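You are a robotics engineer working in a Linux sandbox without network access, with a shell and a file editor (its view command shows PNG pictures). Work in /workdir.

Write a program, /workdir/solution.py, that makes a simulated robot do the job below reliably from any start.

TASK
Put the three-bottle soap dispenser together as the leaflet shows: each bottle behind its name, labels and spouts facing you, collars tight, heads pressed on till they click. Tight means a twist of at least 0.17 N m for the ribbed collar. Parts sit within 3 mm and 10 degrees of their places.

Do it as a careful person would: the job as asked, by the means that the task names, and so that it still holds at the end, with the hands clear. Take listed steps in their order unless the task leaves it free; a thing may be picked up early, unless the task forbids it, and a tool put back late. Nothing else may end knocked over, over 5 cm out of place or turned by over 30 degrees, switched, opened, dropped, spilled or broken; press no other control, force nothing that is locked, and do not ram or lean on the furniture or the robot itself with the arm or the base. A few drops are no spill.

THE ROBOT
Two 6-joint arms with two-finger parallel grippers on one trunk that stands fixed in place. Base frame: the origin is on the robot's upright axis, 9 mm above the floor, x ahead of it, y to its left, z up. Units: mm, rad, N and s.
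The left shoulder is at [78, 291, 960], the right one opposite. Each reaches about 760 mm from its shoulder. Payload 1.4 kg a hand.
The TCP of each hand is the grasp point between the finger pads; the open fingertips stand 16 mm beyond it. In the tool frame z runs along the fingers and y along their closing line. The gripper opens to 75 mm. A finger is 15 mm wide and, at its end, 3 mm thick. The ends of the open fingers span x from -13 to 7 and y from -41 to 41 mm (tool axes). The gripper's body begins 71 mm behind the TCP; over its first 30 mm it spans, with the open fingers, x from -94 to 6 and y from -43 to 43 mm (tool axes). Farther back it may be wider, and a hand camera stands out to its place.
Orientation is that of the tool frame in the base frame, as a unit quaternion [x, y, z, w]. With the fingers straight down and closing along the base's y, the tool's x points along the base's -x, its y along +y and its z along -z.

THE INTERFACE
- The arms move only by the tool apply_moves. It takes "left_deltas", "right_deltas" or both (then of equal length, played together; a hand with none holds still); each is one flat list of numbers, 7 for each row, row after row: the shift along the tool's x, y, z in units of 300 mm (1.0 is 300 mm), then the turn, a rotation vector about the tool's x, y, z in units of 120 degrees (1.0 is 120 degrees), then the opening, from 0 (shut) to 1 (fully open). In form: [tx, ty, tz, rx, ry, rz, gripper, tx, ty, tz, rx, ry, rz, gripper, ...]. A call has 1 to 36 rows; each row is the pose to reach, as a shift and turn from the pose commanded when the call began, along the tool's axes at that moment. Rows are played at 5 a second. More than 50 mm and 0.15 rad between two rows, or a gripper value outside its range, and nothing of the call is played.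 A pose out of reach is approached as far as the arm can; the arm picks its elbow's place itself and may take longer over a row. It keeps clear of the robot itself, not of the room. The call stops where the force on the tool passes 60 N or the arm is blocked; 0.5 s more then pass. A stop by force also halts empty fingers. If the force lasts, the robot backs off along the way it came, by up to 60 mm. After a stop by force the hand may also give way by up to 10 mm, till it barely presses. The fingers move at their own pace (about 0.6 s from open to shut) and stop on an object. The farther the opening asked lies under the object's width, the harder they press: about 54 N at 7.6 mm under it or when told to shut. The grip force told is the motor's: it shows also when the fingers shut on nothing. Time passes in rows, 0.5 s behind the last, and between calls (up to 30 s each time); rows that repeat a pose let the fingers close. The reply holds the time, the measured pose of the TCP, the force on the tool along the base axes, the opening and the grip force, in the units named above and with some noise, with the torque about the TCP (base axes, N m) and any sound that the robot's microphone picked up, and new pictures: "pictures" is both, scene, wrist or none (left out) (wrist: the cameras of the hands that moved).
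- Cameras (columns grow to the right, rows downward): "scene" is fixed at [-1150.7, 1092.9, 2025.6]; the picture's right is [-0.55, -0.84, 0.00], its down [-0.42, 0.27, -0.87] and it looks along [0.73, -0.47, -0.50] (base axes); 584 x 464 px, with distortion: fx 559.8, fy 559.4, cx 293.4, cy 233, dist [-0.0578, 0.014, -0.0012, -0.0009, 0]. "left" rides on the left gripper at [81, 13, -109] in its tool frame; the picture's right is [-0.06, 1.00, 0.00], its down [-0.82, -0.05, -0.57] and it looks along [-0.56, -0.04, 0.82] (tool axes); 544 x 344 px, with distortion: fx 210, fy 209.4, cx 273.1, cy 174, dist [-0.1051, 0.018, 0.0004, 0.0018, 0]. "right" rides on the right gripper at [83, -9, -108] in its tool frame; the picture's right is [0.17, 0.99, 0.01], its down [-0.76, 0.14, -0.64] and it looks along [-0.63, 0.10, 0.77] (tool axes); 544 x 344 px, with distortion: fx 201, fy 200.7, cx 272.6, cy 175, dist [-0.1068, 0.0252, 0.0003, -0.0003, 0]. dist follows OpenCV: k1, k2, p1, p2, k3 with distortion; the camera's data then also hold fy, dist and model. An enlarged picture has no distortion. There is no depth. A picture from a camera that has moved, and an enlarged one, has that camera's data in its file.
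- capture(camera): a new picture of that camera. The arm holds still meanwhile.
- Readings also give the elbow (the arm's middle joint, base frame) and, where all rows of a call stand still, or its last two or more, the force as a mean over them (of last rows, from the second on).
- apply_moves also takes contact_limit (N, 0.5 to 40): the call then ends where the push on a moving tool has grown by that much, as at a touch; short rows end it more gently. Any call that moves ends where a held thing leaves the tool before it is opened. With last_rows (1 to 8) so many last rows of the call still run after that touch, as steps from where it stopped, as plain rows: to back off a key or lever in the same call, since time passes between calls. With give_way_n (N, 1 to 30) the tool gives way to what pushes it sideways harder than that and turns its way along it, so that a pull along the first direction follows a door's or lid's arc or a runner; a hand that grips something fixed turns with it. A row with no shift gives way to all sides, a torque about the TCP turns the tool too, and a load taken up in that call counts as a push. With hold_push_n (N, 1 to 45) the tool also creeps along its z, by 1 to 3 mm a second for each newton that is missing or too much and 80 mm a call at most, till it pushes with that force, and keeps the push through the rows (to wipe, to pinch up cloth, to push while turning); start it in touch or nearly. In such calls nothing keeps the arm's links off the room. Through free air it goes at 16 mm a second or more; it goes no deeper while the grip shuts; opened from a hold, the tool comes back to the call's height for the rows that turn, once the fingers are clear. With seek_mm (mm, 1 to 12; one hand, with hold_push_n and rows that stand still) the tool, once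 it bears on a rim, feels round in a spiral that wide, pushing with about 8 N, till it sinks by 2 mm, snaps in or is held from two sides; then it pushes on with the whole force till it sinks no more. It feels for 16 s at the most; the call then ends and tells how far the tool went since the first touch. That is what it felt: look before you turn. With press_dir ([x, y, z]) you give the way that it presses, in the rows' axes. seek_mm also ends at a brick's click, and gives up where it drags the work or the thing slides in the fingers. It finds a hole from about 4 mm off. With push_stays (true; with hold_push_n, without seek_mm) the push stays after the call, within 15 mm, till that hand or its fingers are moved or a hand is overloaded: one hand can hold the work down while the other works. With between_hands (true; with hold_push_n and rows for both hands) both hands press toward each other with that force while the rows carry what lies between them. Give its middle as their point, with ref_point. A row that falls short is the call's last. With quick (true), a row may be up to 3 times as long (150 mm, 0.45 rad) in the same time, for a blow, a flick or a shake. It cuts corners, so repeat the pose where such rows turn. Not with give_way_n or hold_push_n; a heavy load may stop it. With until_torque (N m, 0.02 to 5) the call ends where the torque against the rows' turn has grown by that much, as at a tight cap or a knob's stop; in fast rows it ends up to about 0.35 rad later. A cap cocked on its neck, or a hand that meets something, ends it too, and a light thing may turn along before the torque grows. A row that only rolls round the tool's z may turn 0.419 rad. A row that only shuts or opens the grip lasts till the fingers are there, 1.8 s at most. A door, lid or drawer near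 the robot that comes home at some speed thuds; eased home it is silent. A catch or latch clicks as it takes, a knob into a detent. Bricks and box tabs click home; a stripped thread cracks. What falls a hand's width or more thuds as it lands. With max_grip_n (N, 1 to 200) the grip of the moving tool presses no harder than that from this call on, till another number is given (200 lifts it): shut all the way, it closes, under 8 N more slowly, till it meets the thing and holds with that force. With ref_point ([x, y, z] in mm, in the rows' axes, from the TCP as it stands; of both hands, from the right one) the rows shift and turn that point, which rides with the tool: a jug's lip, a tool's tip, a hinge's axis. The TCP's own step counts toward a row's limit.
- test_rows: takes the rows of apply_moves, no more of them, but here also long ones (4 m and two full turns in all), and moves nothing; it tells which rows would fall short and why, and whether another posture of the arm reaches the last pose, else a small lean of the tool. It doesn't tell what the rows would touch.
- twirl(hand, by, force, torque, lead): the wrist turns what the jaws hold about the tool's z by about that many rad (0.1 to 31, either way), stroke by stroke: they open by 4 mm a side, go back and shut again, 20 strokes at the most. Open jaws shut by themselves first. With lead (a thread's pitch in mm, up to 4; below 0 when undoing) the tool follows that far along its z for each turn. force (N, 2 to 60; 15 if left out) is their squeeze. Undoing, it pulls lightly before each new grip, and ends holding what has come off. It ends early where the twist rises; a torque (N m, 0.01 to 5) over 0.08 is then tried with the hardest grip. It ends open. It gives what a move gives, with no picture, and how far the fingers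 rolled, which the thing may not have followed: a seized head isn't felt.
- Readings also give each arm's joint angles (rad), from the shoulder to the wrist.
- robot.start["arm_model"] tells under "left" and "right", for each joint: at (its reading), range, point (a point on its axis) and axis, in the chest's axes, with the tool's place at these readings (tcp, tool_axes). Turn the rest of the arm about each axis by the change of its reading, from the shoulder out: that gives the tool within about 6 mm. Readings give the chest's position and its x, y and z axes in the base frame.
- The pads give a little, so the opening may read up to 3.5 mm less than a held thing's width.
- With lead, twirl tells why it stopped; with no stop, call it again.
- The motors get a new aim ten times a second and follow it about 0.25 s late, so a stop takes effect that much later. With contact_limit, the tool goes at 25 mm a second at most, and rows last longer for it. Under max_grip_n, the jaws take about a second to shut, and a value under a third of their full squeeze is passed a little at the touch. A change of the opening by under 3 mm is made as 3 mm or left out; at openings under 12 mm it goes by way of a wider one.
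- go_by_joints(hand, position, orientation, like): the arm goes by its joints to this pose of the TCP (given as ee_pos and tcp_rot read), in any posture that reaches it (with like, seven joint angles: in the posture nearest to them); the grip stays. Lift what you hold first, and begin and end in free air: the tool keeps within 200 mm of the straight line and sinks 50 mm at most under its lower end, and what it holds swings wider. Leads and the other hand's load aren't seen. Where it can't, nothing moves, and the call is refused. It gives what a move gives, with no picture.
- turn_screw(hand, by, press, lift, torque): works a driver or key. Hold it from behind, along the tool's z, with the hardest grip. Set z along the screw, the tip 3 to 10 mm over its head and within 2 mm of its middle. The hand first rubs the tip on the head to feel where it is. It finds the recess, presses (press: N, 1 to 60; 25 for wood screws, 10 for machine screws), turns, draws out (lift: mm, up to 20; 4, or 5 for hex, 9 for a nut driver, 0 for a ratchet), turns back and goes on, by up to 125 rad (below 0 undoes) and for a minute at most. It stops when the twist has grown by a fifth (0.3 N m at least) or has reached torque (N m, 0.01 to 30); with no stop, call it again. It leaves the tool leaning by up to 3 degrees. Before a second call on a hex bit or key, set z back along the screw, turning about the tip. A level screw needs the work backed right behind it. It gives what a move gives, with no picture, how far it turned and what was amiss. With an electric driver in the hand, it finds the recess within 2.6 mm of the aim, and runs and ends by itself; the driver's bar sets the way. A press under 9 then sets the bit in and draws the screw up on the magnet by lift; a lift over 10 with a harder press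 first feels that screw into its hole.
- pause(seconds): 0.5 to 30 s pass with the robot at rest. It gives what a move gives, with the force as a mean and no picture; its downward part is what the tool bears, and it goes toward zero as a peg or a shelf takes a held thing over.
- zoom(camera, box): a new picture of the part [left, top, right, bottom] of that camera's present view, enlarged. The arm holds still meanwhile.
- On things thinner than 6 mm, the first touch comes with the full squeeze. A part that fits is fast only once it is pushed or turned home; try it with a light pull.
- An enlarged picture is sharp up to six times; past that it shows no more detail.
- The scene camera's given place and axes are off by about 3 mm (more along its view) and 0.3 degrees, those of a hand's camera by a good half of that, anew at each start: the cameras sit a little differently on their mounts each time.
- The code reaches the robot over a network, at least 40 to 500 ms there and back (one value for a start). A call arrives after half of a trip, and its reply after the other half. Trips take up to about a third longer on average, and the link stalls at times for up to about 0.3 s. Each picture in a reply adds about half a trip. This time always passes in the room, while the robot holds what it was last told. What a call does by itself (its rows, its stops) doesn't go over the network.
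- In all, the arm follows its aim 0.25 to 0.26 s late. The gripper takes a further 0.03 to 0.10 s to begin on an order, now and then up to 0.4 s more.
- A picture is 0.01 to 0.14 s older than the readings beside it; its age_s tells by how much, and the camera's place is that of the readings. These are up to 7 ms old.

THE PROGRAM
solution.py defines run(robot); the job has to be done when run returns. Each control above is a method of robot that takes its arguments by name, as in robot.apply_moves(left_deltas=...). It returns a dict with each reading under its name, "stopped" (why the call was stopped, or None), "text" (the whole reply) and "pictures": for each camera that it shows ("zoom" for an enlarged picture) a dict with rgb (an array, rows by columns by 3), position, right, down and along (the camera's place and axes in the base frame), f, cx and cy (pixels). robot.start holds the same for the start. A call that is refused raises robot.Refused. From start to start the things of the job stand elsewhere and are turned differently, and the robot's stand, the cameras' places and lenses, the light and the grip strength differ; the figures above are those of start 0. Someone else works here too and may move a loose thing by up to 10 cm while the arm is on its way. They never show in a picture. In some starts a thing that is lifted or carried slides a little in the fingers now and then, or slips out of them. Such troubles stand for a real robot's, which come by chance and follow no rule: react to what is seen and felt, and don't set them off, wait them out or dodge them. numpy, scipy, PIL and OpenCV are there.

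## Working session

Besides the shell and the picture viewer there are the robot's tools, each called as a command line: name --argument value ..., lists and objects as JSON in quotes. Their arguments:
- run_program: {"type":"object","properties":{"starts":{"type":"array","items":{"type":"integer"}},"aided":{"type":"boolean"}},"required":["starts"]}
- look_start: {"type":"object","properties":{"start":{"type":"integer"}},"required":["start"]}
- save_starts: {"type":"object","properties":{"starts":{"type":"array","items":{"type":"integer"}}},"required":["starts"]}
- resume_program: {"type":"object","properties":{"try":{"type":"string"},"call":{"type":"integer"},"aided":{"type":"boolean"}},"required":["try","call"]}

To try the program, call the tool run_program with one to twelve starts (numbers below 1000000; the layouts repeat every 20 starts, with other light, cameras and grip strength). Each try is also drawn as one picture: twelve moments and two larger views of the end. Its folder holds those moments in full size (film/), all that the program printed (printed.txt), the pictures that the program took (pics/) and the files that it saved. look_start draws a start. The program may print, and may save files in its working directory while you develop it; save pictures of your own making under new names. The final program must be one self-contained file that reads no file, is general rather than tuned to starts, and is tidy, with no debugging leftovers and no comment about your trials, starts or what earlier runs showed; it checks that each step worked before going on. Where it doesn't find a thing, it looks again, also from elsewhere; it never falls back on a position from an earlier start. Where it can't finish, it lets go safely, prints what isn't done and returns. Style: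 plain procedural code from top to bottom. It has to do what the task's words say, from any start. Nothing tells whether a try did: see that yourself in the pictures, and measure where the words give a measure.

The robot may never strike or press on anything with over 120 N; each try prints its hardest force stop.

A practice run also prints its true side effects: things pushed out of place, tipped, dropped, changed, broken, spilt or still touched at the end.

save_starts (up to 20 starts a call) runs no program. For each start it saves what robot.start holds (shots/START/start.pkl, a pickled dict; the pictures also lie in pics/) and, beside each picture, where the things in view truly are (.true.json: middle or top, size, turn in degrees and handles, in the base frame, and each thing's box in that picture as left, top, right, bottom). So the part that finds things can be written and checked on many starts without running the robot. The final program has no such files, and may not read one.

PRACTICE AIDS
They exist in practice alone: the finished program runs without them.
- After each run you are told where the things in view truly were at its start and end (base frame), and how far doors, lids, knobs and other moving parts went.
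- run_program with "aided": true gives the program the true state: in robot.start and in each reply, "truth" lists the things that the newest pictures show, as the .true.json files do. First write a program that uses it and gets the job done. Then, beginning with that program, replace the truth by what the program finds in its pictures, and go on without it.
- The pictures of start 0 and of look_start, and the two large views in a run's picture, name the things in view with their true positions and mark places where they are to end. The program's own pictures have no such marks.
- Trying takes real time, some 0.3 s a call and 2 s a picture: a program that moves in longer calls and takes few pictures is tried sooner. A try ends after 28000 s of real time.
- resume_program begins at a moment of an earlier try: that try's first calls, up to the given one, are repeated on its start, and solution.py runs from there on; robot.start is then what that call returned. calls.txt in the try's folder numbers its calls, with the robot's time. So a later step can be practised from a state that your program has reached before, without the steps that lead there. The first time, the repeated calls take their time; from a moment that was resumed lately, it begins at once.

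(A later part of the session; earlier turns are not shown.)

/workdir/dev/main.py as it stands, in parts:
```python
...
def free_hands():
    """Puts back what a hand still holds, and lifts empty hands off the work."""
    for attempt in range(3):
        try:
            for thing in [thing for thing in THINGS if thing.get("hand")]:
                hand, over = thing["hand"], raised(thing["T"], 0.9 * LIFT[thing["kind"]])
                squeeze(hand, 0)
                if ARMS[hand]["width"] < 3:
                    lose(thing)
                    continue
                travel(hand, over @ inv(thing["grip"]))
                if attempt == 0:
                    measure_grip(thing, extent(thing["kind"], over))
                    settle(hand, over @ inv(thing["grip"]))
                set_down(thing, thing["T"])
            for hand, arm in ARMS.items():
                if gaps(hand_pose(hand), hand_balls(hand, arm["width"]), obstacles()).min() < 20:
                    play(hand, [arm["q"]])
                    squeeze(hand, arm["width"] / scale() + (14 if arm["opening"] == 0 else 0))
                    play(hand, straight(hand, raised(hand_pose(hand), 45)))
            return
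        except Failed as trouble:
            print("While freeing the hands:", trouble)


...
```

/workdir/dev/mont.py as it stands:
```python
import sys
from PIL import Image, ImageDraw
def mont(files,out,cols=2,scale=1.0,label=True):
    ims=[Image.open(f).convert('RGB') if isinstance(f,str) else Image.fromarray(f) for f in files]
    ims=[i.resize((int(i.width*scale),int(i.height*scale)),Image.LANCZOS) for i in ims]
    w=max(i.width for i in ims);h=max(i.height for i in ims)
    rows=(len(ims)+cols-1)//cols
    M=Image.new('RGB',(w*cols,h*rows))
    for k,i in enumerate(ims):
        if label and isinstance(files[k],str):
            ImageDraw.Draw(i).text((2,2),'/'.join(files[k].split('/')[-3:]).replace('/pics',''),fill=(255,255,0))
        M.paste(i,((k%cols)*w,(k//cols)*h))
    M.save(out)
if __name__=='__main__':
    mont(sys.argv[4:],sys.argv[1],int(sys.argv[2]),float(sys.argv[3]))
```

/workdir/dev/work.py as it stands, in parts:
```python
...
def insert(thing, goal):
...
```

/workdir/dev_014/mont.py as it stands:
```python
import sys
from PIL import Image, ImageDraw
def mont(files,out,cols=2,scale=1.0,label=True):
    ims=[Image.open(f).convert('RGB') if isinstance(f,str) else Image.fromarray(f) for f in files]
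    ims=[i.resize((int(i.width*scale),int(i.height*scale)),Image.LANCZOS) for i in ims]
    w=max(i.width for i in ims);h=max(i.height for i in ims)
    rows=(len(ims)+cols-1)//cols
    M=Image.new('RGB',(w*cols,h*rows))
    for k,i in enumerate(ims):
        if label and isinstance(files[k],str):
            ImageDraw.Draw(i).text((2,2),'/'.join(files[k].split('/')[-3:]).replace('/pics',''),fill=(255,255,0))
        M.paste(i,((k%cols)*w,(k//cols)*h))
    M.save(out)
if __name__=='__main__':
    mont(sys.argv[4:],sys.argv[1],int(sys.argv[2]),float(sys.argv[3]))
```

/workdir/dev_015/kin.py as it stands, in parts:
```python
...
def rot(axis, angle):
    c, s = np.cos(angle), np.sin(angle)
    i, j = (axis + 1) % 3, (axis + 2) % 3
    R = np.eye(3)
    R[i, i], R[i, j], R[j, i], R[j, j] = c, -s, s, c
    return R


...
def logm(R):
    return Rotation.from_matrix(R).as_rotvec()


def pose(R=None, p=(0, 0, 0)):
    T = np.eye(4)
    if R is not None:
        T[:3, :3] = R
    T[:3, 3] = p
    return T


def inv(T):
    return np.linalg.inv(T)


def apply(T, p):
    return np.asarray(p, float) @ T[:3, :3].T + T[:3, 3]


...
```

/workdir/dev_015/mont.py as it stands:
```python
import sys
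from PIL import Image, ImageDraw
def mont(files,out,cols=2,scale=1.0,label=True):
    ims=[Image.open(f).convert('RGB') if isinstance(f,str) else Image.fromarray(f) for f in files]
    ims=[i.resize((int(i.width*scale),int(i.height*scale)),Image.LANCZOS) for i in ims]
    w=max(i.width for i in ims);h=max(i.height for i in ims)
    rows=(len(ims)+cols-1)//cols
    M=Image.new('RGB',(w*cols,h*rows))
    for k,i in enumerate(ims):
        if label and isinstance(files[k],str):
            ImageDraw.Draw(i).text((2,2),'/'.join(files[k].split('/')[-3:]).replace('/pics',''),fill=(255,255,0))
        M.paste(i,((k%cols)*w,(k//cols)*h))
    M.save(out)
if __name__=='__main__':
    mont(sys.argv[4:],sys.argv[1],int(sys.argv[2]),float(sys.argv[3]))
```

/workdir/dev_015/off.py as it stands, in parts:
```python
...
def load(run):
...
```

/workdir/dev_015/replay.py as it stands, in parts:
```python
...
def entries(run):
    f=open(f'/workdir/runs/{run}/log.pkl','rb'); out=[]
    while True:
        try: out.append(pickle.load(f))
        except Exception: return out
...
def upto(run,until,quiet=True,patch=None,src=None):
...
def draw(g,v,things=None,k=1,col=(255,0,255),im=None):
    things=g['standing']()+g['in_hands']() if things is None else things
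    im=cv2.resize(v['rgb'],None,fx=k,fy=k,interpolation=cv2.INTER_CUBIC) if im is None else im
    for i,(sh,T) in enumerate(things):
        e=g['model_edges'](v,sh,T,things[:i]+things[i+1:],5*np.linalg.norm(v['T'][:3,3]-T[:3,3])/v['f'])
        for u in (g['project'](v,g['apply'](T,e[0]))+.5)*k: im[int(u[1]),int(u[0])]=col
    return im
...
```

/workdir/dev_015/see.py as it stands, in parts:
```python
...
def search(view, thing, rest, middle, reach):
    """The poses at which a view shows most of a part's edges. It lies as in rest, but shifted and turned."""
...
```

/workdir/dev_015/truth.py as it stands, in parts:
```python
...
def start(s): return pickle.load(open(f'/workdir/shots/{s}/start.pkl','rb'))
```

```bash
cd /workdir && cat dev/cam.py dev/edges.py dev/build.py dev/ed.py dev/show.sh dev/calls.py dev/replay.py dev/all.py
```

```text
def camera_pose(picture):
    R = np.array([picture["right"], picture["down"], picture["along"]], float).T
    u, _, vt = np.linalg.svd(R)
    return pose(u @ vt, picture["position"])


def to_pixels(picture, points):
    """Pixels of points that are given in the camera's axes."""
    z = np.maximum(points[..., 2], 1.0)
    x, y = points[..., 0] / z, points[..., 1] / z
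    if picture.get("dist") is not None:
        k1, k2, p1, p2, k3 = picture["dist"]
        r2 = np.minimum(x * x + y * y, 6.0)
        k = 1 + r2 * (k1 + r2 * (k2 + r2 * k3))
        x, y = x * k + 2 * p1 * x * y + p2 * (r2 + 2 * x * x), y * k + p1 * (r2 + 2 * y * y) + 2 * p2 * x * y
    return np.stack([picture["f"] * x + picture["cx"], picture.get("fy", picture["f"]) * y + picture["cy"]], -1)


def box(x0, x1, y0, y1, z0, z1, rounding=0.0, edges="all"):
    return {"kind": "box", "low": np.array([x0, y0, z0], float), "high": np.array([x1, y1, z1], float), "rounding": rounding, "edges": edges}


def rod(radius, z0, z1, x=0.0, rounding=0.0, edges="all"):
    return {"kind": "rod", "low": np.array([x - radius, -radius, z0], float), "high": np.array([x + radius, radius, z1], float), "rounding": rounding, "edges": edges}


def hole(radius, z, x=0.0):
    return dict(rod(radius, z, z, x), kind="hole")


def stroke(start, end, outward):
    return {"kind": "stroke", "low": np.array(start, float), "high": np.array(end, float), "outward": outward, "rounding": 0.0, "edges": "outline"}


def unit(v):
    return v / np.maximum(np.linalg.norm(v, axis=-1, keepdims=True), 1e-9)


def spread(low, high, step):
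    n = int(np.clip(round((high - low) / step + 0.013), 1, 90))
    return low + (high - low) * (np.arange(n) + 0.5) / n


def shape_edges(shape, eye, step):
    """Points on the edges that a shape turns to the eye, their outward normals, and which are on its outline."""
    r = shape["rounding"] * np.ones(3)
    low, high = shape["low"] + r, shape["high"] - r
    middle, axes = (low + high) / 2, np.eye(3)
    runs = []
    if shape["kind"] == "stroke":
        points = low + spread(0, np.linalg.norm(high - low), step)[:, None] * unit(high - low)
        return points, 0 * points + shape["outward"], 0 * points + unit(high - low), np.ones(len(points), bool)
    if shape["kind"] == "box":
        for a in range(3):
            b, c = (a + 1) % 3, (a + 2) % 3
            if high[a] - low[a] < 3:
                continue
            along = spread(low[a], high[a], step)
            for sb in (-1, 1):
                for sc in (-1, 1):
                    p = np.tile(middle + (sb * axes[b] + sc * axes[c]) * (high - middle), (len(along), 1))
                    p[:, a] = along
                    runs.append((p, sb * axes[b], sc * axes[c]))
    else:
        radius = high[1]
        angle = spread(0, 2 * np.pi, min(step / radius, 0.5))
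        radial = np.stack([np.cos(angle), np.sin(angle), 0 * angle], 1)
        runs.append(([middle[0], 0, high[2]] + radius * radial, axes[2], radial))
        if shape["kind"] == "rod":
            runs.append(([middle[0], 0, low[2]] + radius * radial, -axes[2], radial))
            flat = (eye - middle) * [1, 1, 0]
            swing = np.arccos(min(1.0, radius / max(np.linalg.norm(flat), 1e-6)))
            z = spread(low[2], high[2], step)
            for sign in (-1, 1):
                normal = rot(2, sign * swing) @ unit(flat)
                p = [middle[0], 0, 0] + radius * normal + z[:, None] * axes[2]
                runs.append((p, rot(2, 0.7) @ normal, rot(2, -0.7) @ normal))
    points, first, second = (np.concatenate([np.broadcast_to(run[k], run[0].shape) for run in runs]) for k in range(3))
    sight = unit(eye - points)
    one, two = (first * sight).sum(1), (second * sight).sum(1)
    outline = (one > 0) != (two > 0)
    keep = outline | ((one > 0) & (shape["edges"] == "all") & (r[0] < 0.6))
    if shape["kind"] == "hole":
        keep, outline = one > 0, np.zeros(len(one), bool)
    normals = unit(np.cross(np.cross(first, second), sight))
    normals *= np.where((normals * (first + second)).sum(1) < 0, -1, 1)[:, None]
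    tangents = unit(np.cross(first, second))
    return (points + r * unit(r * normals))[keep], normals[keep], tangents[keep], outline[keep]


def blocked(shape, eye, points):
    """Which points the shape hides from the eye."""
    shrink = 0.25 + 0.6 * np.asarray(shape["rounding"])
    low, high = shape["low"] + shrink, shape["high"] - shrink
    if shape["kind"] in ("hole", "stroke") or (high <= low).any():
        return np.zeros(len(points), bool)
    ray = points - eye
    ray = np.where(np.abs(ray) < 1e-6, 1e-6, ray)
    a, b = (low - eye) / ray, (high - eye) / ray
    enter, leave = np.minimum(a, b).max(1), np.maximum(a, b).min(1)
    if shape["kind"] == "rod":
        offset = eye[:2] - (low + high)[:2] / 2
        square = (ray[:, :2] ** 2).sum(1)
        nearest = -(ray[:, :2] @ offset) / square
        half = np.sqrt(np.maximum(nearest ** 2 - (offset @ offset - high[1] ** 2) / square, 0))
        enter, leave = np.maximum(enter, nearest - half), np.minimum(leave, nearest + half)
    return (enter < leave) & (enter < 1) & (leave > 0)


def hidden(things, eye, points):
    out = np.zeros(len(points), bool)
    for shapes, T in things:
        back = inv(T)
        e, p = apply(back, eye), apply(back, points)
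        for shape in shapes:
            out |= blocked(shape, e, p)
    return out


def sample(image, pixels):
    pixels = np.asarray(pixels, np.float32)
    flat = pixels.reshape(-1, 2)
    pad = -len(flat) % 1000 if len(flat) else 1000
    grid = np.vstack([flat, np.zeros((pad, 2), np.float32)]).reshape(-1, 1000, 2)
    out = cv2.remap(image, grid, None, cv2.INTER_LINEAR, borderMode=cv2.BORDER_REPLICATE)
    return out.reshape((-1,) + image.shape[2:])[:len(flat)].reshape(pixels.shape[:-1] + image.shape[2:])


def project(view, points):
    return to_pixels(view, apply(inv(view["T"]), points))


def in_sight(view, points, others=()):
    local = apply(inv(view["T"]), points)
    pixels = to_pixels(view, local)
    height, width = view["rgb"].shape[:2]
    ok = (local[:, 2] > 20) & (np.hypot(local[:, 0], local[:, 1]) < 2.2 * local[:, 2])
    ok &= (pixels > 4).all(1) & (pixels < [width - 5, height - 5]).all(1)
    ok &= sample(view["mask"], pixels) == 0
    ok[ok] = ~hidden(others, view["T"][:3, 3], points[ok])
    return ok


def model_edges(view, shapes, T, others, step):
    """The visible edges of a thing, in its own axes."""
    eye = apply(inv(T), view["T"][:3, 3])
    parts = [shape_edges(shape, eye, step) for shape in shapes if shape["edges"]]
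    edges = [np.concatenate(column) for column in zip(*parts)]
    ok = in_sight(view, apply(T, edges[0]), [(shapes, T)] + list(others))
    return [column[ok] for column in edges]


def edge_pixels(view, M, edges):
    """Where edges lie in the picture, and their outward normals there; M takes them to the camera's axes."""
    points, normals, tangents, _ = edges
    pixels = to_pixels(view, apply(M, points))
    along = unit(to_pixels(view, apply(M, points + 0.1 * tangents)) - pixels)
    across = along[:, ::-1] * [1, -1]
    outward = to_pixels(view, apply(M, points + 0.1 * normals)) - pixels
    return pixels, across * np.where((across * outward).sum(1) < 0, -1, 1)[:, None]


def find_steps(image, pixels, across, reach, signed=False):
    """The strongest steps of colour across each edge point: their offsets in pixels and their strengths."""
    offsets = np.arange(-reach - 2, reach + 2.1, 0.5)
    along = across[:, ::-1] * [1, -1]
    grid = pixels[:, None, None] + offsets[None, :, None, None] * across[:, None, None] + np.array([-2, -0.7, 0.7, 2])[:, None] * along[:, None, None]
    values = sample(image, grid).reshape(grid.shape[:3] + (-1 if len(pixels) else 1,))
    profile = values.mean(2)
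    slope = (profile[:, 4:] + profile[:, 3:-1] - profile[:, 1:-3] - profile[:, :-4]) / 3
    skew = np.linalg.norm(values[:, 2:-2, 3] - values[:, 2:-2, 0], axis=-1) / 4
    size = np.maximum(-slope[..., 0], 0) if signed else np.linalg.norm(slope, axis=-1)
    a, b, c = size[:, :-2], size[:, 1:-1], size[:, 2:]
    strength = np.where((b > a) & (b >= c), np.maximum(b - 1.5 * skew[:, 1:-1], 0), 0)
    place = offsets[3:-3] + 0.25 * np.clip((a - c) / np.minimum(a - 2 * b + c, -1e-6), -1, 1)
    best = np.argsort(-strength, axis=1)[:, :4]
    return np.take_along_axis(place, best, 1), np.take_along_axis(strength, best, 1)


def fit(jobs, sigma, reaches, x=None):
    """Finds the parameters, with prior widths sigma, that lay the models' edges on the pictures' edges.

    A job names a view, shapes, what hides them, and poses(x): the poses of the camera and of the shapes.
    Gives the parameters, their information matrix and, for each job, the edge points found and looked for.
    """
    sigma = np.asarray(sigma, float)
    x = np.zeros(len(sigma)) if x is None else np.array(x, float)
    prior = np.diag(sigma ** -2)
    for reach in reaches:
        columns = []
        for number, job in enumerate(jobs):
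            camera, T = job["poses"](x)
            view, M = dict(job["view"], T=camera), inv(camera) @ T
            edges = model_edges(view, job["shapes"], T, job.get("others", ()), job.get("step") or 4 * np.linalg.norm(M[:3, 3]) / view["f"])
            if "cue" in job:
                edges = [column[edges[3]] for column in edges]
            pixels, across = edge_pixels(view, M, edges)
            slopes = []
            for nudge in np.diag(sigma * 1e-3):
                camera, T = job["poses"](x + nudge)
                slopes.append(((to_pixels(view, apply(inv(camera) @ T, edges[0])) - pixels) * across).sum(1) / nudge.sum())
            blur = np.hypot(0.45, job.get("slack", 0.08) * view["f"] / np.linalg.norm(apply(M, edges[0]), axis=1))
            steps = find_steps(job.get("cue", view["tone"]), pixels, across, reach, "cue" in job)
            columns.append((np.array(slopes).T, blur, np.full(len(blur), number)) + steps)
        J, blur, owner, place, strength = (np.concatenate(column) for column in zip(*columns))
        trust = strength ** 2 / (strength ** 2 + 9.0) * (0.6 + 0.4 * strength / np.maximum(strength[:, :1], 1e-6))
        change, index = np.zeros(len(x)), np.arange(len(J))
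        for width in (0.7, 0.5, 0.35, 0.25, 0.18, 0.18):
            scale = np.hypot(blur, width * reach)
            misses = place - (J @ change)[:, None]
            weights = trust / (1 + (misses / scale[:, None]) ** 2 / 2) ** 2
            choice = weights.argmax(1)
            weight = weights[index, choice] / (3 * scale) ** 2
            information = J.T @ (J * weight[:, None])
            change = np.linalg.solve(information + prior, J.T @ (weight * place[index, choice]) - prior @ x)
        x = x + change
    good = (np.abs(misses[index, choice]) < 2.2 * blur) & (strength[index, choice] > 1.5)
    return x, information, np.array([(good[owner == k].sum(), (owner == k).sum()) for k in range(len(jobs))])


def shifted(T, x):
    """A pose shifted by x[:3] and turned about its own origin by x[3:], both along the outer axes."""
    return pose(expm(x[3:6]) @ T[:3, :3], T[:3, 3] + x[:3])
import sys,base64,zlib,re
final=sys.argv[1]=='final'
mods=['kin','cam','edges','kit','track','plan','move','see','stock','work']+(['fasten','main'] if final else sys.argv[1].split(','))
src=''.join(open(f'/workdir/dev/{m}.py').read() for m in mods)
if final: src=''.join(l for l in src.splitlines(True) if not l.rstrip().endswith('#dev'))
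if len(sys.argv)>2: src+='\nCHECKPOINT=%r\n'%base64.b64encode(zlib.compress(open(sys.argv[2],'rb').read()))
open('/workdir/solution.py','w').write(src); compile(src,'s','exec')
def sub(f,a,b,n=1):
    p=f'/workdir/dev/{f}.py'; s=open(p).read(); assert s.count(a)>=1,(f,a); assert n==0 or s.count(a)==n,(f,a,s.count(a)); open(p,'w').write(s.replace(a,b))
def func(f,name,new):
    import re
    p=f'/workdir/dev/{f}.py'; s=open(p).read(); i=s.index(f'\ndef {name}(')+1; m=re.search(r'\n\n\n(?=\S)',s[i:]); j=i+m.start()+1 if m else len(s)
    open(p,'w').write(s[:i]+new.strip('\n')+'\n'+s[j:] if new.strip() else s[:i-2]+s[j:])
#!/bin/bash
# show.sh run from to [filter-out]
awk -v a=$2 -v b=$3 '{n=substr($1,2)+0} n>=a&&n<=b' /workdir/runs/$1/notes.txt | grep -v -E "${4:-zzzz}" | sed -E 's/ [0-9]+c [0-9.]+m\]/]/; s/ +/ /g; s/; the commanded pose.*//' | cut -c1-${W:-170}
"""calls.py RUN from to: commanded end pose against the reached one"""
import sys; sys.path.insert(0,'/workdir/dev')
from replay import *
exec(open('/workdir/dev/kin.py').read())
np.set_printoptions(precision=2,suppress=True,linewidth=220)
L=entries(sys.argv[1]); a,b=int(sys.argv[2]),int(sys.argv[3])
cmd={h:read_pose(L[0][2],h) for h in SIDE}
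for i,(n,k,r) in enumerate(L):
    if n!='apply_moves': continue
    for h in SIDE:
        if h+'_deltas' in k:
            rows=np.reshape(k[h+'_deltas'],(-1,7)); d=rows[-1]
            cmd[h]=cmd[h]@pose(expm(d[3:6]*np.radians(120)),d[:3]*300)
            if a<=i<=b: print(i,h[0],len(rows),'t%.0f'%r['time_s'],'cmd',cmd[h][:3,3].round(0),'miss',(between(cmd[h],read_pose(r,h))*[1,1,1,57,57,57]).round(0),'q',read_joints(r,h),'w%.1f'%r[h+'_gripper_width'],'F',np.round(r[h+'_ft_force']),'Tz',r[h+'_ft_torque'][2],(r['stopped'] or '')[:70])
    if r['stopped']: cmd={h:read_pose(r,h) if h+'_deltas' in k else cmd[h] for h in SIDE}
import pickle,sys,cv2,numpy as np
sys.path.insert(0,'/workdir/dev')
from mont import mont
class Stop(BaseException): pass
def entries(run):
    f=open(f'/workdir/runs/{run}/log.pkl','rb'); out=[]
    while True:
        try: out.append(pickle.load(f))
        except Exception: return out
def dec(r): return dict(r,pictures={c:dict(p,rgb=cv2.imdecode(np.frombuffer(p['rgb'],np.uint8),1)) for c,p in r['pictures'].items()})
class Fake:
    offline=True
    class Refused(Exception): pass
    def __init__(s,run,until=10**9): s.L=entries(run); s.n=0; s.t=0; s.start=dec(s.L[0][2]); s.until=until; s.truth=s.start.get('truth')
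    def __getattr__(s,name):
        def f(**kw):
            if s.n>=min(s.until,len(s.L)-1): raise Stop()
            s.n+=1; nm,k,r=s.L[s.n]
            if nm!=name: print('DIVERGED at',s.n,nm,name); raise Stop()
            s.t=r.get('time_s',s.t); s.truth=r.get('truth') or s.truth; s.last=dec(r); return s.last
        return f
def replay(run,until=10**9,src=None,quiet=True,patch=None):
    g={}; fn=src or f'/workdir/runs/{run}/solution.py'; exec(compile(open(fn).read(),fn,'exec'),g); g['Logged']=lambda r:r
    if quiet: g['note']=lambda *a:None
    if patch: patch(g)
    try: g['run'](Fake(run,until))
    except Stop as e:
        tb=e.__traceback__; g['frames']={}
        while tb: g['frames'][tb.tb_frame.f_code.co_name]=tb.tb_frame.f_locals; tb=tb.tb_next
    return g
def upto(run,until,quiet=True,patch=None,src=None):
    import glob
    n=max(k for k in (int(f.split('cp_')[1][:-4]) for f in glob.glob(f'/workdir/runs/{run}/cp_*.pkl')) if k<=until)
    def p(g):
        def reset(r):
            s,a,t=pickle.load(open(f'/workdir/runs/{run}/cp_{n}.pkl','rb')); g['STATE'].update(s,robot=r); g['ARMS'].update(a); g['THINGS'][:]=t; r.n=n
        g['reset']=reset; g['begin']=lambda:None
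        if patch: patch(g)
    return replay(run,until,src,quiet,p)
def draw(g,v,things=None,k=1,col=(255,0,255),im=None):
    things=g['standing']()+g['in_hands']() if things is None else things
    im=cv2.resize(v['rgb'],None,fx=k,fy=k,interpolation=cv2.INTER_CUBIC) if im is None else im
    for i,(sh,T) in enumerate(things):
        e=g['model_edges'](v,sh,T,things[:i]+things[i+1:],5*np.linalg.norm(v['T'][:3,3]-T[:3,3])/v['f'])
        for u in (g['project'](v,g['apply'](T,e[0]))+.5)*k: im[int(u[1]),int(u[0])]=col
    return im
if __name__=='__main__':
    L=entries(sys.argv[1]); ims=[]
    for a in sys.argv[2:]:
        lo,hi=(a.split('-')*2)[:2]
        for i in range(int(lo),min(int(hi)+1,len(L))):
            for c,p in dec(L[i][2])['pictures'].items():
                im=p['rgb'].copy(); cv2.putText(im,f"{i} {L[i][1].get('camera',c)}",(3,14),0,.5,(255,255,0),1); ims.append(im)
    mont(ims,'/workdir/tmp/a.png',3 if len(ims)>4 else 2,1.0 if len(ims)<=9 else .7)
import sys,pickle,time,glob; sys.path.insert(0,'/workdir/dev')
from mont import mont
import truth as TR
for _m in ['kin','cam','edges','kit','track','plan','move','see','stock','work','fasten']: exec(compile(open(f'/workdir/dev/{_m}.py').read(),f'/workdir/dev/{_m}.py','exec'))
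np.set_printoptions(precision=2,suppress=True,linewidth=200)
import replay as RP
def note(*a): print(*a)
def tell(*a): pass
def draw(v,things=None,**k): return RP.draw(globals(),v,things,**k)
def true_things(tr,K,s):
    out=[]
    for t in tr:
        for n,c in (('bottle',(0,0,61)),('plate',(0,0,3)),('collar',(0,0,8)),('head',(0,-10.5,10.5)),('stem',(0,0,68.75))):
            if t['name'].endswith(n) and t['name'].split()[0] in('square','neck','ribbed','pump'):
                T=pose(K[:3,:3].T@rot(2,np.radians(t['yaw'])),apply(inv(K),t['centre'])/s)@pose(p=-np.array(c))
                z={'plate':12,'stem':5}.get(n,0)
                if abs(T[2,3]-z)<3: T[2,3]=z
                out.append(dict(kind=n,T=T,name=t['name']))
    return out
def toned(v): return dict(v,tone=cv2.GaussianBlur(16*np.sqrt(v['rgb'].astype(np.float32)+10),(0,0),.6))
```

```bash
cd /workdir && bash dev/show.sh 016_start307 149 215 | cut -c1-200
```

```text
[149 346s] CONFIRM plate [-0.41 0.08 0.09 0.42 0.07 -0.11] quality 0.88
[149 346s] true neck plate [ -0. 0. 114.42 0. ] tilt 0 ERR [-0.41 0.06 0.07] -0.1
[149 346s] CHECKPOINT STEP right stem
[149 346s] PLAN stem right cost 1.43 lean 1.0 True [347.83 103.25 4.26 -0.45 6.76 179.86] [ 68. 0. 31.2 -0. -0. -150. ]
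[153 361s] again stem [ 0.53 2.12 0.15 1.36 0.1 -0. ] quality 0.78
[153 361s] miss [ 3.3 -1.07 -45.87 1.38 -0.44 0.12] True
[156 367s] again stem [ 0.08 -0.12 0.1 -0.13 -0.02 0. ] quality 0.75
[156 367s] miss [-0.75 -0.62 0.75 -0.15 0.01 -0.04] True
[157 371s] closed 12.0 60.2 [-0.83 0.88 -0.78 0.07 -0.03 0.03]
[158 372s] lifted 14 [ 3.23 1.56 15.52] [ 0.79 -1.71 8.61] [-2.9 -1.4 -3.7]
[159 374s] lifted 28 [ 2.61 1.19 12.6 ] [ 0.55 -1.29 25.7 ] [-3.7 -1. -2.3]
[160 375s] lifted 42 [ 2.55 1.26 13.04] [ 0.67 -1.55 39.28] [-0.8 -0.8 -2.4]
[161 377s] lifted 80 [ 1.03 0.46 13.97] [ 0.28 -0.7 76.02] [-1.1 -1.2 -3.9]
[162 379s] lifted 125 [ 0.24 0.41 13.49] [ 0.5 -0.86 121.63] [-1.1 0.9 -3.9]
[167 384s] grip [-1.72 -0.23 0.52 -0.11 -1.82 0. ] cam [ 0.37 -0.26 0.11 0.04 0.04 -0.02] [[75, 118], [112, 165], [21, 47], [41, 90]] True 11.7
[167 384s] true pump stem [ 70.92 0.38 150.11 52. ] tilt 3 ERR [-0.16 -0.61 -0.95] 
[168 392s] hover [-0.9 -1.11 0.45 -0.14 0.11 0.13]
[169 395s] hover [-0.73 0.57 0.68 0.04 0.08 0.14]
[170 399s] down 62.0 [-20.19 28.65 47.89 6.26 4.36 -0.15] [-2.9 -2.4 9.3]
[171 407s] felt 62.0 [-5. 9.35 51.77 1.41 0.95 -0.37] [2.6 1.4 0.4]
[172 410s] hover [-4.46 10.06 93.9 1.72 0.9 -0.39]
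[173 414s] down 62.0 [-20.71 27.25 47.85 6.28 4.42 0.13] [-4.6 -4.7 9.5]
[174 419s] felt 62.0 [-4.7 8.52 51.67 1.42 0.71 0.03] [2.7 1.9 1. ]
[179 422s] grip [-0.61 -0.15 0.42 0.14 -0.02 0.07] cam [ 0.22 -0.18 0.08 0.02 0.02 -0.02] [[68, 110], [98, 150], [20, 40], [65, 93]] True 11.9
[179 422s] true pump stem [ 65.6 6.69 126.85 45. ] tilt 3 ERR [-0.44 -0.23 -1.46] 
[180 430s] hover [ -3.48 7.66 102.81 1.35 0.68 -0.02]
[181 434s] down 62.0 [-18.99 24.93 48.05 5.87 4.33 0.16] [-0.2 -1.5 10.1]
[182 439s] felt 62.0 [-5.48 10.35 52.15 1.6 0.91 -0.24] [3.7 3.1 1.6]
[183 442s] hover [-5.18 10.7 93.67 1.73 1.03 -0.21]
[184 447s] down 62.0 [-18.63 27.36 48.08 6.2 4.45 -0.04] [ 0.6 0. 10.2]
[185 452s] felt 62.0 [-5.48 9.97 51.45 1.49 1. -0.26] [3.6 3.1 1. ]
[186 455s] hover [-5.63 10.33 92.62 1.74 0.97 -0.08]
[187 459s] down 62.0 [-19.02 25.12 47.17 5.96 4.23 0.06] [-1. -1.6 10.5]
[188 465s] felt 62.0 [-4.17 8.51 52.34 1.41 0.77 -0.25] [-1.3 -0.6 -1. ]
[193 468s] grip [ 0.48 -0. 0.42 -0. 0.63 0.01] cam [ 0.25 -0.14 0.16 0.05 0.05 -0.05] [[66, 106], [104, 151], [14, 36], [57, 88]] True 12.3
[193 468s] true pump stem [ 65.78 7.73 126.85 45. ] tilt 2 ERR [ 0.07 -0.39 -1.53] 
[194 476s] hover [ -2.93 7.65 101.88 1.23 0.56 -0.32]
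[195 480s] down 62.0 [-17.78 26.49 53.48 6.78 4.4 -0.03] [ 0.3 0.3 11.4]
[196 487s] felt 62.0 [-0.82 7.89 57.65 1.4 0.44 -0.42] [5. 3.2 1.2]
[197 490s] hover [-1.18 7.7 98.05 1.35 0.49 -0.07]
[198 494s] down 62.0 [-12.52 20.52 46.05 5.31 3.56 -0.24] [-1. -0.4 13. ]
[199 499s] felt 62.0 [ 4.37 5.66 48.87 0.85 -0.18 -0.54] [2.4 1.8 2.9]
[200 502s] hover [ 6.37 2.25 86.86 0.4 -0.25 -0.79]
[201 507s] down 62.0 [ 3.03 13.19 9.7 2.69 0.7 -1.12] [4.1 1.3 4. ]
[202 511s] felt 62.0 [12.42 12.85 9.61 1.83 -0.9 -1.69] [7.1 4.7 1.5]
[207 515s] grip [-0.33 -0.08 -0.3 -0.46 -2.19 -0.1 ] cam [ 0.02 -0. 0.04 0.01 0.01 -0.01] [[53, 94], [69, 125], [6, 23], [19, 60]] True 12.3
[207 515s] true pump stem [78.39 18.38 83.49 43. ] tilt 11 ERR [ 2.72 -4.86 -1.69] 
[208 523s] hover [ 6.63 15. 61.68 2.12 -0.22 -1.52]
[209 527s] down 62.0 [ 1.26 16.5 9.71 3.08 0.78 -1.33] [4.5 0.9 4.5]
[210 533s] felt 62.0 [11.83 14.99 11.11 2.36 -1.12 -1.72] [ 4.9 0.4 -0.2]
[211 536s] hover [ 7.58 14.05 51.69 2.31 -0.24 -1.42]
[212 541s] down 62.0 [ 2.41 13.97 9.13 2.74 0.74 -1.38] [ 3. -2.2 3.2]
[213 546s] felt 62.0 [ 8.23 13.53 12.78 2.24 -0.49 -1.48] [6.3 1.4 1. ]
[213 546s] TROUBLE the stem doesn't go home
```

```bash
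cd /workdir && rm -f tmp/a.png && python3 dev/replay.py 016_start307 164-167 176-179 207
```

```text
(no output)
```

View /workdir/tmp/a.png

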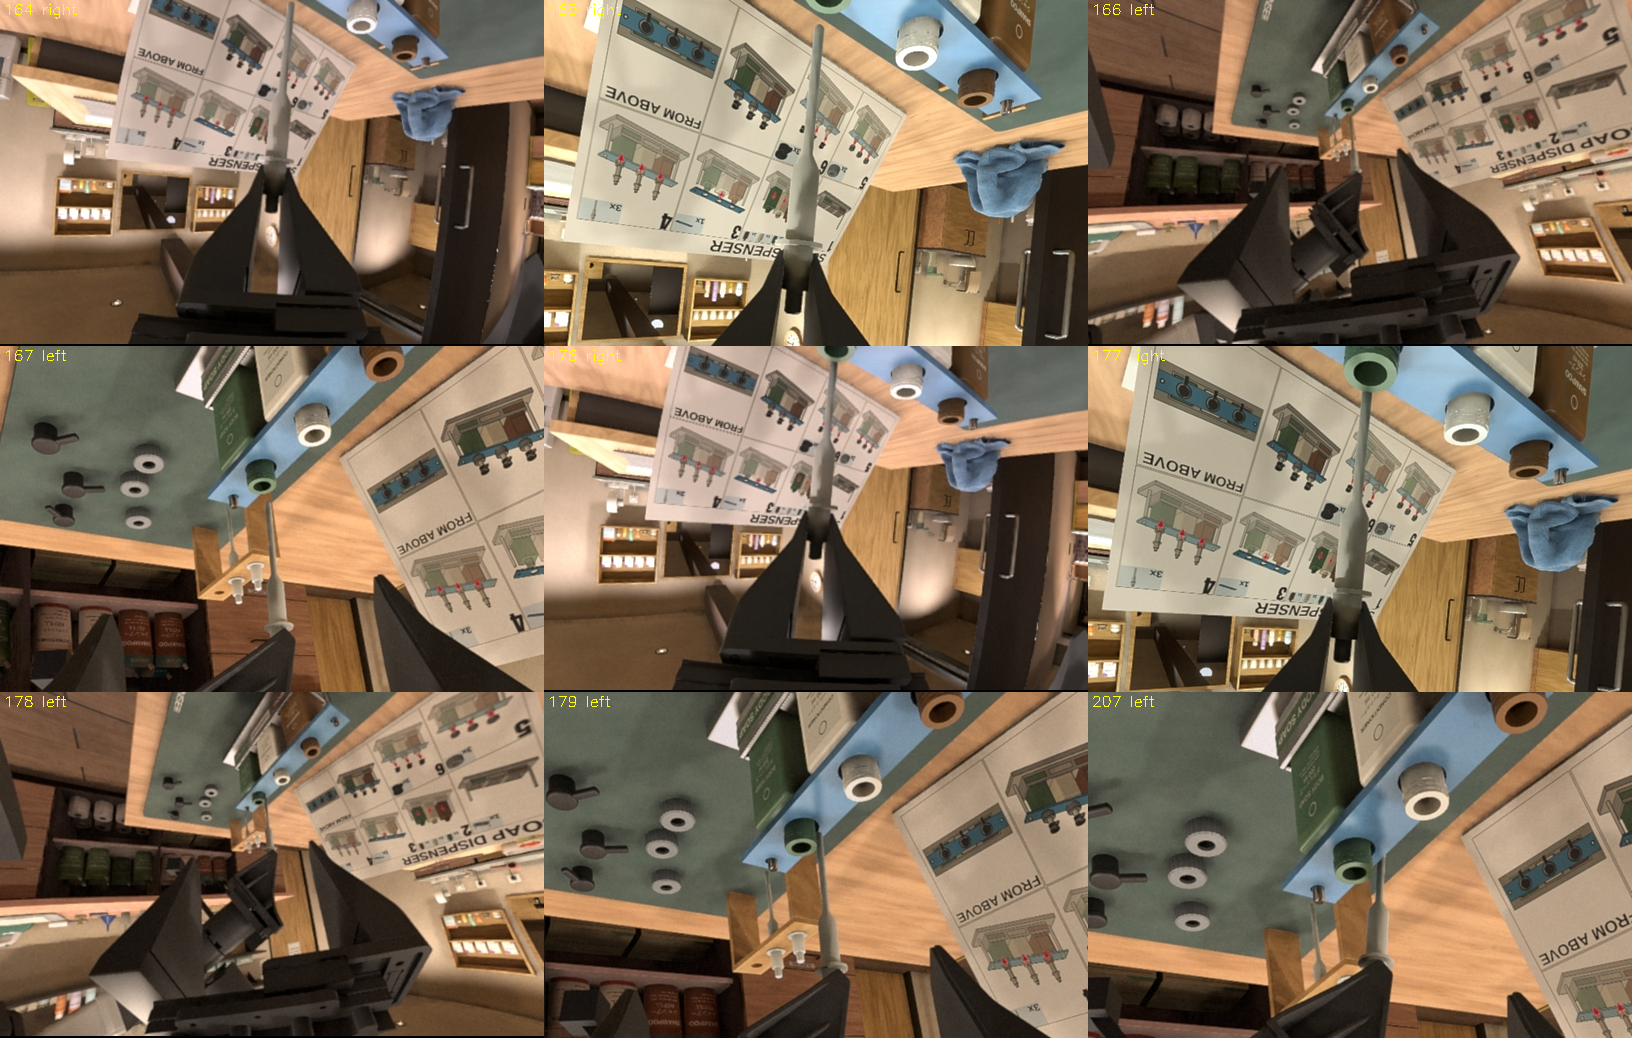

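```bash
cd /workdir && cat > tmp/t1.py <<'E'
import sys; sys.path.insert(0,'/workdir/dev')
from replay import *
out={}
def patch(g):
    o=g['measure_grip']
    def m(t,p):
        v=o(t,p); out['v']=v; out['T']=g['where'](t); out['t']=t; return v
    g['measure_grip']=m
g=upto('016_start307',167,quiet=False,patch=patch)
print(g['p6'](out['T']))
tr=[t for t in g['STATE']['robot'].truth if 'stem' in t['name']]
for t in tr: print(t)
ims=[draw(g,v,[(g['SHAPES']['stem'],out['T'])],k=2) for v in out['v'][1::2]]
mont(ims,'/workdir/tmp/a.png',2,1.0)
E
rm -f tmp/a.png; python3 tmp/t1.py | tail -8; python3 dev/calls.py 016_start307 163 172
```

```text
[161 377s 2c 0.0m]   lifted 80 [ 1.03  0.46 13.97] [ 0.28 -0.7  76.02] [-1.1 -1.2 -3.9]
[162 379s 2c 0.0m]   lifted 125 [ 0.24  0.41 13.49] [  0.5   -0.86 121.63] [-1.1  0.9 -3.9]
[167 384s 3c 0.0m]   grip [-1.72 -0.23  0.52 -0.11 -1.82  0.  ] cam [ 0.37 -0.26  0.11  0.04  0.04 -0.02] [[75, 118], [112, 165], [21, 47], [41, 90]] True 11.7
[167 384s 3c 0.0m]       true pump stem [ 70.92   0.38 150.11  52.  ] tilt 3 ERR [-0.16 -0.61 -0.95] 
[  70.35    1.57  149.18    0.08    2.09 -150.07]
{'name': 'pump stem', 'centre': [616.0, -53.0, 818.0], 'size': [21.0, 21.0, 131.0], 'yaw': 52.0, 'tilt': 0, 'foot_top_z': [752.0, 883.0]}
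{'name': 'pump stem', 'centre': [624.0, -98.0, 818.0], 'size': [21.0, 21.0, 131.0], 'yaw': -122.0, 'tilt': 0, 'foot_top_z': [752.0, 883.0]}
{'name': 'pump stem', 'centre': [483.0, 99.0, 955.0], 'size': [21.0, 21.0, 131.0], 'yaw': -28.0, 'tilt': 3, 'foot_top_z': [889.0, 1021.0]}
163 r 20 t384 cmd [ 477.  100. 1020.] miss [-1. -1. -4. -0.  0.  0.] q [0.78 0.47 1.41 0.23 0.07 0.  ] w11.1 F [4. 3. 1.] Tz -0.06 
168 r 11 t392 cmd [ 478.  103. 1011.] miss [-2. -1. -4. -0.  0.  0.] q [0.78 0.51 1.38 0.26 0.06 0.01] w11.1 F [ 1. -0. -0.] Tz 0.04 
169 r 11 t395 cmd [ 478.  103. 1011.] miss [-1. -1. -3. -0.  0.  0.] q [0.78 0.51 1.37 0.25 0.06 0.01] w11.1 F [-1. -1. -2.] Tz -0.02 
170 r 16 t399 cmd [469.  94. 903.] miss [19. 20. 75.  9. -9.  0.] q [ 0.79  0.53  1.56 -0.09  0.06  0.01] w11.3 F [-3. -2.  9.] Tz 0.02 
171 r 32 t407 cmd [472.  97. 964.] miss [10.  8. 19.  3. -3. -0.] q [0.78 0.53 1.46 0.12 0.06 0.01] w11.3 F [3. 1. 0.] Tz -0.01 
172 r 11 t410 cmd [478. 103. 989.] miss [ 4.  2.  4.  1. -1. -0.] q [0.78 0.52 1.44 0.15 0.07 0.01] w11.3 F [3. 2. 1.] Tz 0.03 
```

View /workdir/tmp/a.png

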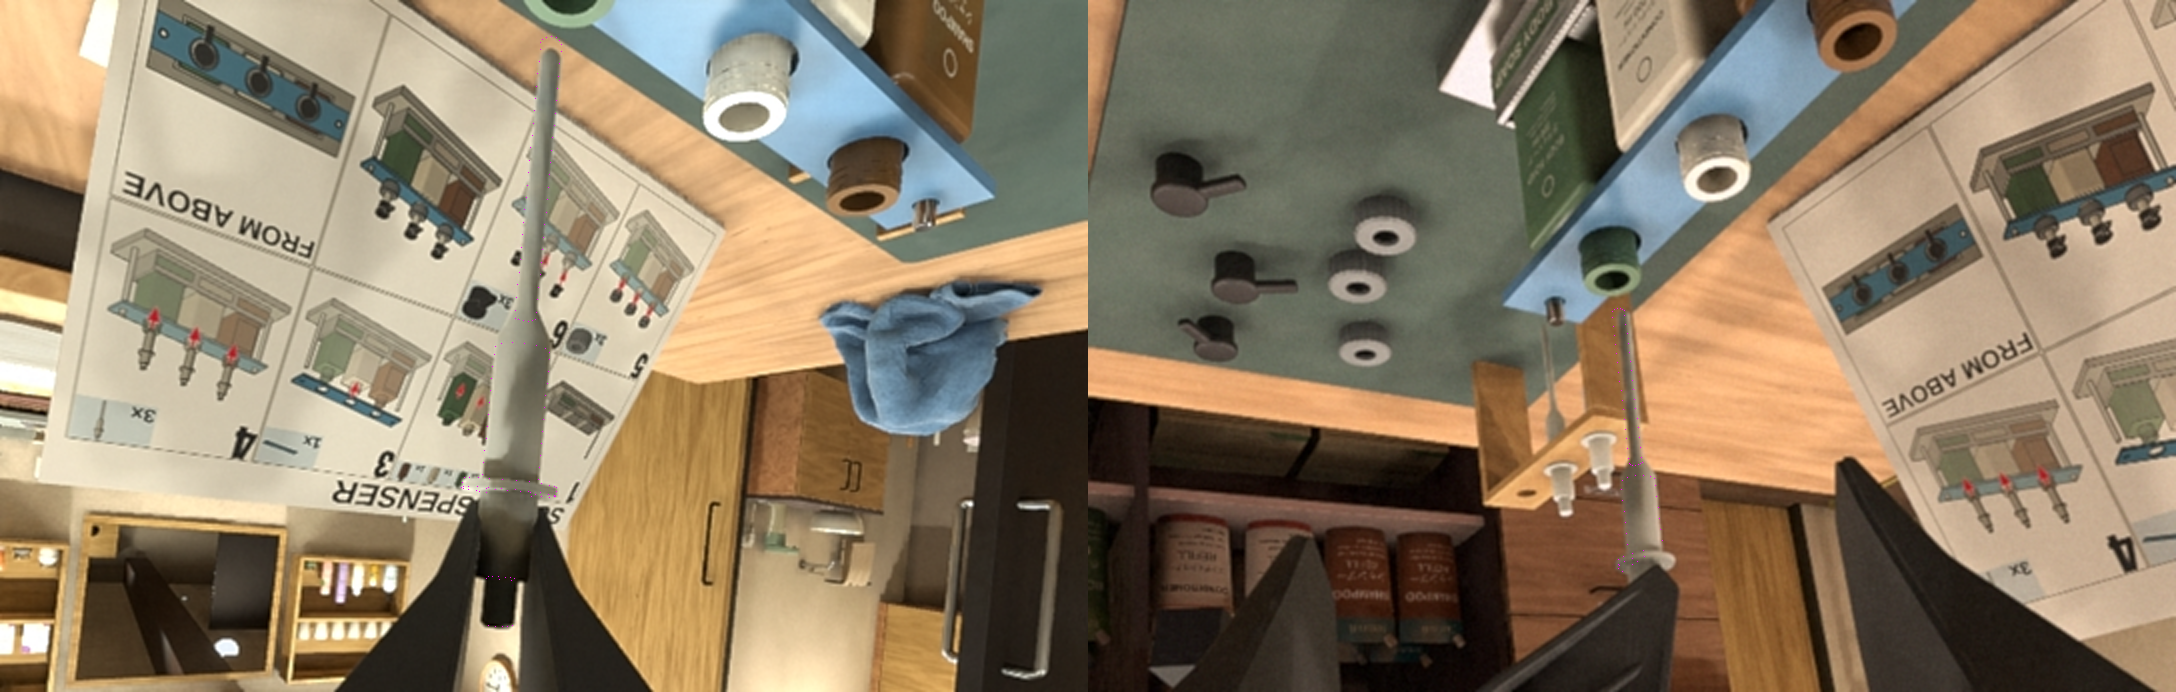

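```bash
cd /workdir && ls runs | grep -E "start(5|25|105|205|305)$"; ls shots | tr '\n' ' '; cat > tmp/t2.py <<'E'
import sys,glob; sys.path.insert(0,'/workdir/dev')
from replay import *
exec(open('/workdir/dev/kin.py').read())
np.set_printoptions(precision=1,suppress=True,linewidth=220)
import re
for run in sorted(glob.glob('/workdir/runs/*')):
    run=run.split('/')[-1]
    if not re.search(r'start(5|25|105|205|305)$',run): continue
    try: L=entries(run)
    except Exception: continue
    last=None;K=None
    for i,(n,k,r) in enumerate(L):
        tr=r.get('truth')
        if not tr: continue
        B=[t for t in tr if t['name']=='dispenser holder']
        if K is None and B: K=pose(rot(2,np.radians(B[0]['yaw'])),B[0]['centre'][:2]+[B[0]['foot_top_z'][0]]); s=B[0]['size'][0]/248.4; print(run,K[:3,3],B[0]['yaw'],s)
        for t in tr:
            if t['name']=='pump stem' and t['tilt']>9:
                c=apply(inv(K),t['centre'])/s
                if last is None or np.linalg.norm(c-last)>2: print('  ',i,r.get('time_s'),c,t['tilt'],t['yaw']-np.degrees(logm(K[:3,:3])[2]),t['size'],np.array(t['foot_top_z'])-K[2,3]); last=c
E
python3 tmp/t2.py
```

```text
005_start5
013_start5
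014_start105
0 1 10 11 12 13 137 14 15 16 17 18 19 2 20 25 3 4 48 5 6 7 8 9 Traceback (most recent call last):
  File "/workdir/tmp/t2.py", line 12, in <module>
    for i,(n,k,r) in enumerate(L):
          ^^^^^^^
ValueError: too many values to unpack (expected 3)
```

```bash
cd /workdir && sed -i "s/if not re.search(r'start(5|25|105|205|305)\$',run): continue/if not re.search(r'01._start(5|25|105|205|305)\$',run): continue/" tmp/t2.py && python3 tmp/t2.py; python3 - <<'E'
import json,glob
for s in sorted(glob.glob('/workdir/shots/*'),key=lambda s:int(s.split('/')[-1])):
    out=set()
    for f in glob.glob(s+'/**/*.true.json',recursive=True):
        d=json.load(open(f)); d=d if isinstance(d,list) else d.get('things',d)
        for t in d:
            if t.get('tilt',0)>2 and 'leaflet' not in t['name']: out.add((t['name'],tuple(t['centre']),t['tilt']))
    print(s.split('/')[-1],out)
E
```

```text
013_start5 [458. 296. 745.] -79.0 0.9742351046698873
   90 214.4 [358.4  90.3  72.9] 10 149.0 [21.0, 21.0, 134.0] [  2. 139.]
   94 None [358.2  94.5  72.9] 17 149.0 [21.0, 21.0, 134.0] [  3. 139.]
   95 219.2 [297.2 103.3   8.2] 85 131.0 [21.0, 21.0, 134.0] [-9. 26.]
   100 231.7 [297.6  94.8   8.2] 85 107.99999999999999 [21.0, 21.0, 134.0] [-12.  28.]
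014_start105 [458. 296. 745.] -79.0 0.9742351046698873
   96 197.7 [358.6  91.3  70.8] 13 150.0 [21.0, 21.0, 134.0] [  0. 137.]
   98 200.5 [358.2  94.5  72.9] 18 150.0 [21.0, 21.0, 134.0] [  3. 139.]
   123 254.9 [357.5 117.7   7.2] 85 175.0 [21.0, 21.0, 134.0] [-14.  28.]
0 set()
1 set()
2 set()
3 set()
4 set()
5 {('pump stem', (610.0, -31.0, 816.0), 6)}
6 set()
7 set()
8 set()
9 set()
10 set()
11 set()
12 set()
13 set()
14 set()
15 set()
16 set()
17 set()
18 set()
19 set()
20 set()
25 {('pump stem', (610.0, -31.0, 816.0), 6)}
48 set()
137 set()
```

```bash
cd /workdir && bash dev/show.sh 014_start105 0 40 | grep -E "inspect|stem" | cut -c1-200; python3 - <<'E'
import sys; sys.path.insert(0,'/workdir/dev')
from replay import *
L=entries('014_start105')
for i in range(1,40): print(i,L[i][0][:5],L[i][1].get('camera',''),end=' | ')
E
```

```text
[6 8s] inspect left [-280. 0. 40.] [-218.07 -158.91 292.16] True
[13 26s] inspect right [290. -70. 40.] [ 403.12 -255.89 308.7 ] True
[14 26s] candidate stem [363.02 81.6 4.98 1.01 -0.45 -0. ] quality 0.49 0.65 [ 0.51 0.1 -0.03]
[14 26s] true pump stem [360.35 89.38 4.35 149. ] tilt 6 ERR [ 2.13 -9. 0.62] 
[23 41s] inspect right [290. 150. 40.] [ 414.52 -160.58 258.47] True
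[24 41s] candidate stem [298.8 112.18 5.06 0.65 0.3 -0. ] quality 0.65 0.77 [ 0.48 0.12 -0.02]
[24 41s] true pump stem [298.49 111.81 5.34 153. ] tilt 0 ERR [ 0.68 -0.41 -0.29] 
[25 41s] candidate stem [250.21 112.4 5.06 0.63 0.4 -0. ] quality 0.51 0.64 [ 0.31 0.13 -0.04]
[25 41s] true pump stem [250.26 111.75 5.34 -81. ] tilt 0 ERR [ 0.43 -0.1 -0.29] 
[28 54s] inspect left [-280. 130. 40.] [-170.01 -136.26 319.7 ] True
[38 68s] inspect left [-280. -110. 40.] [-221.75 -211.97 315.56] True
1 zoom left | 2 zoom left | 3 zoom right | 4 zoom right | 5 apply  | 6 captu left | 7 zoom left | 8 zoom left | 9 zoom left | 10 zoom left | 11 zoom left | 12 apply  | 13 captu right | 14 zoom right | 15 zoom right | 16 zoom right | 17 zoom right | 18 zoom right | 19 zoom right | 20 zoom right | 21 zoom right | 22 apply  | 23 captu right | 24 zoom right | 25 zoom right | 26 zoom right | 27 apply  | 28 captu left | 29 zoom left | 30 zoom left | 31 zoom left | 32 zoom left | 33 zoom left | 34 zoom left | 35 zoom left | 36 zoom left | 37 apply  | 38 captu left | 39 zoom left | 
```

```bash
cd /workdir && rm -f tmp/a.png && python3 dev/replay.py 014_start105 13-14 23-24
```

```text
(no output)
```

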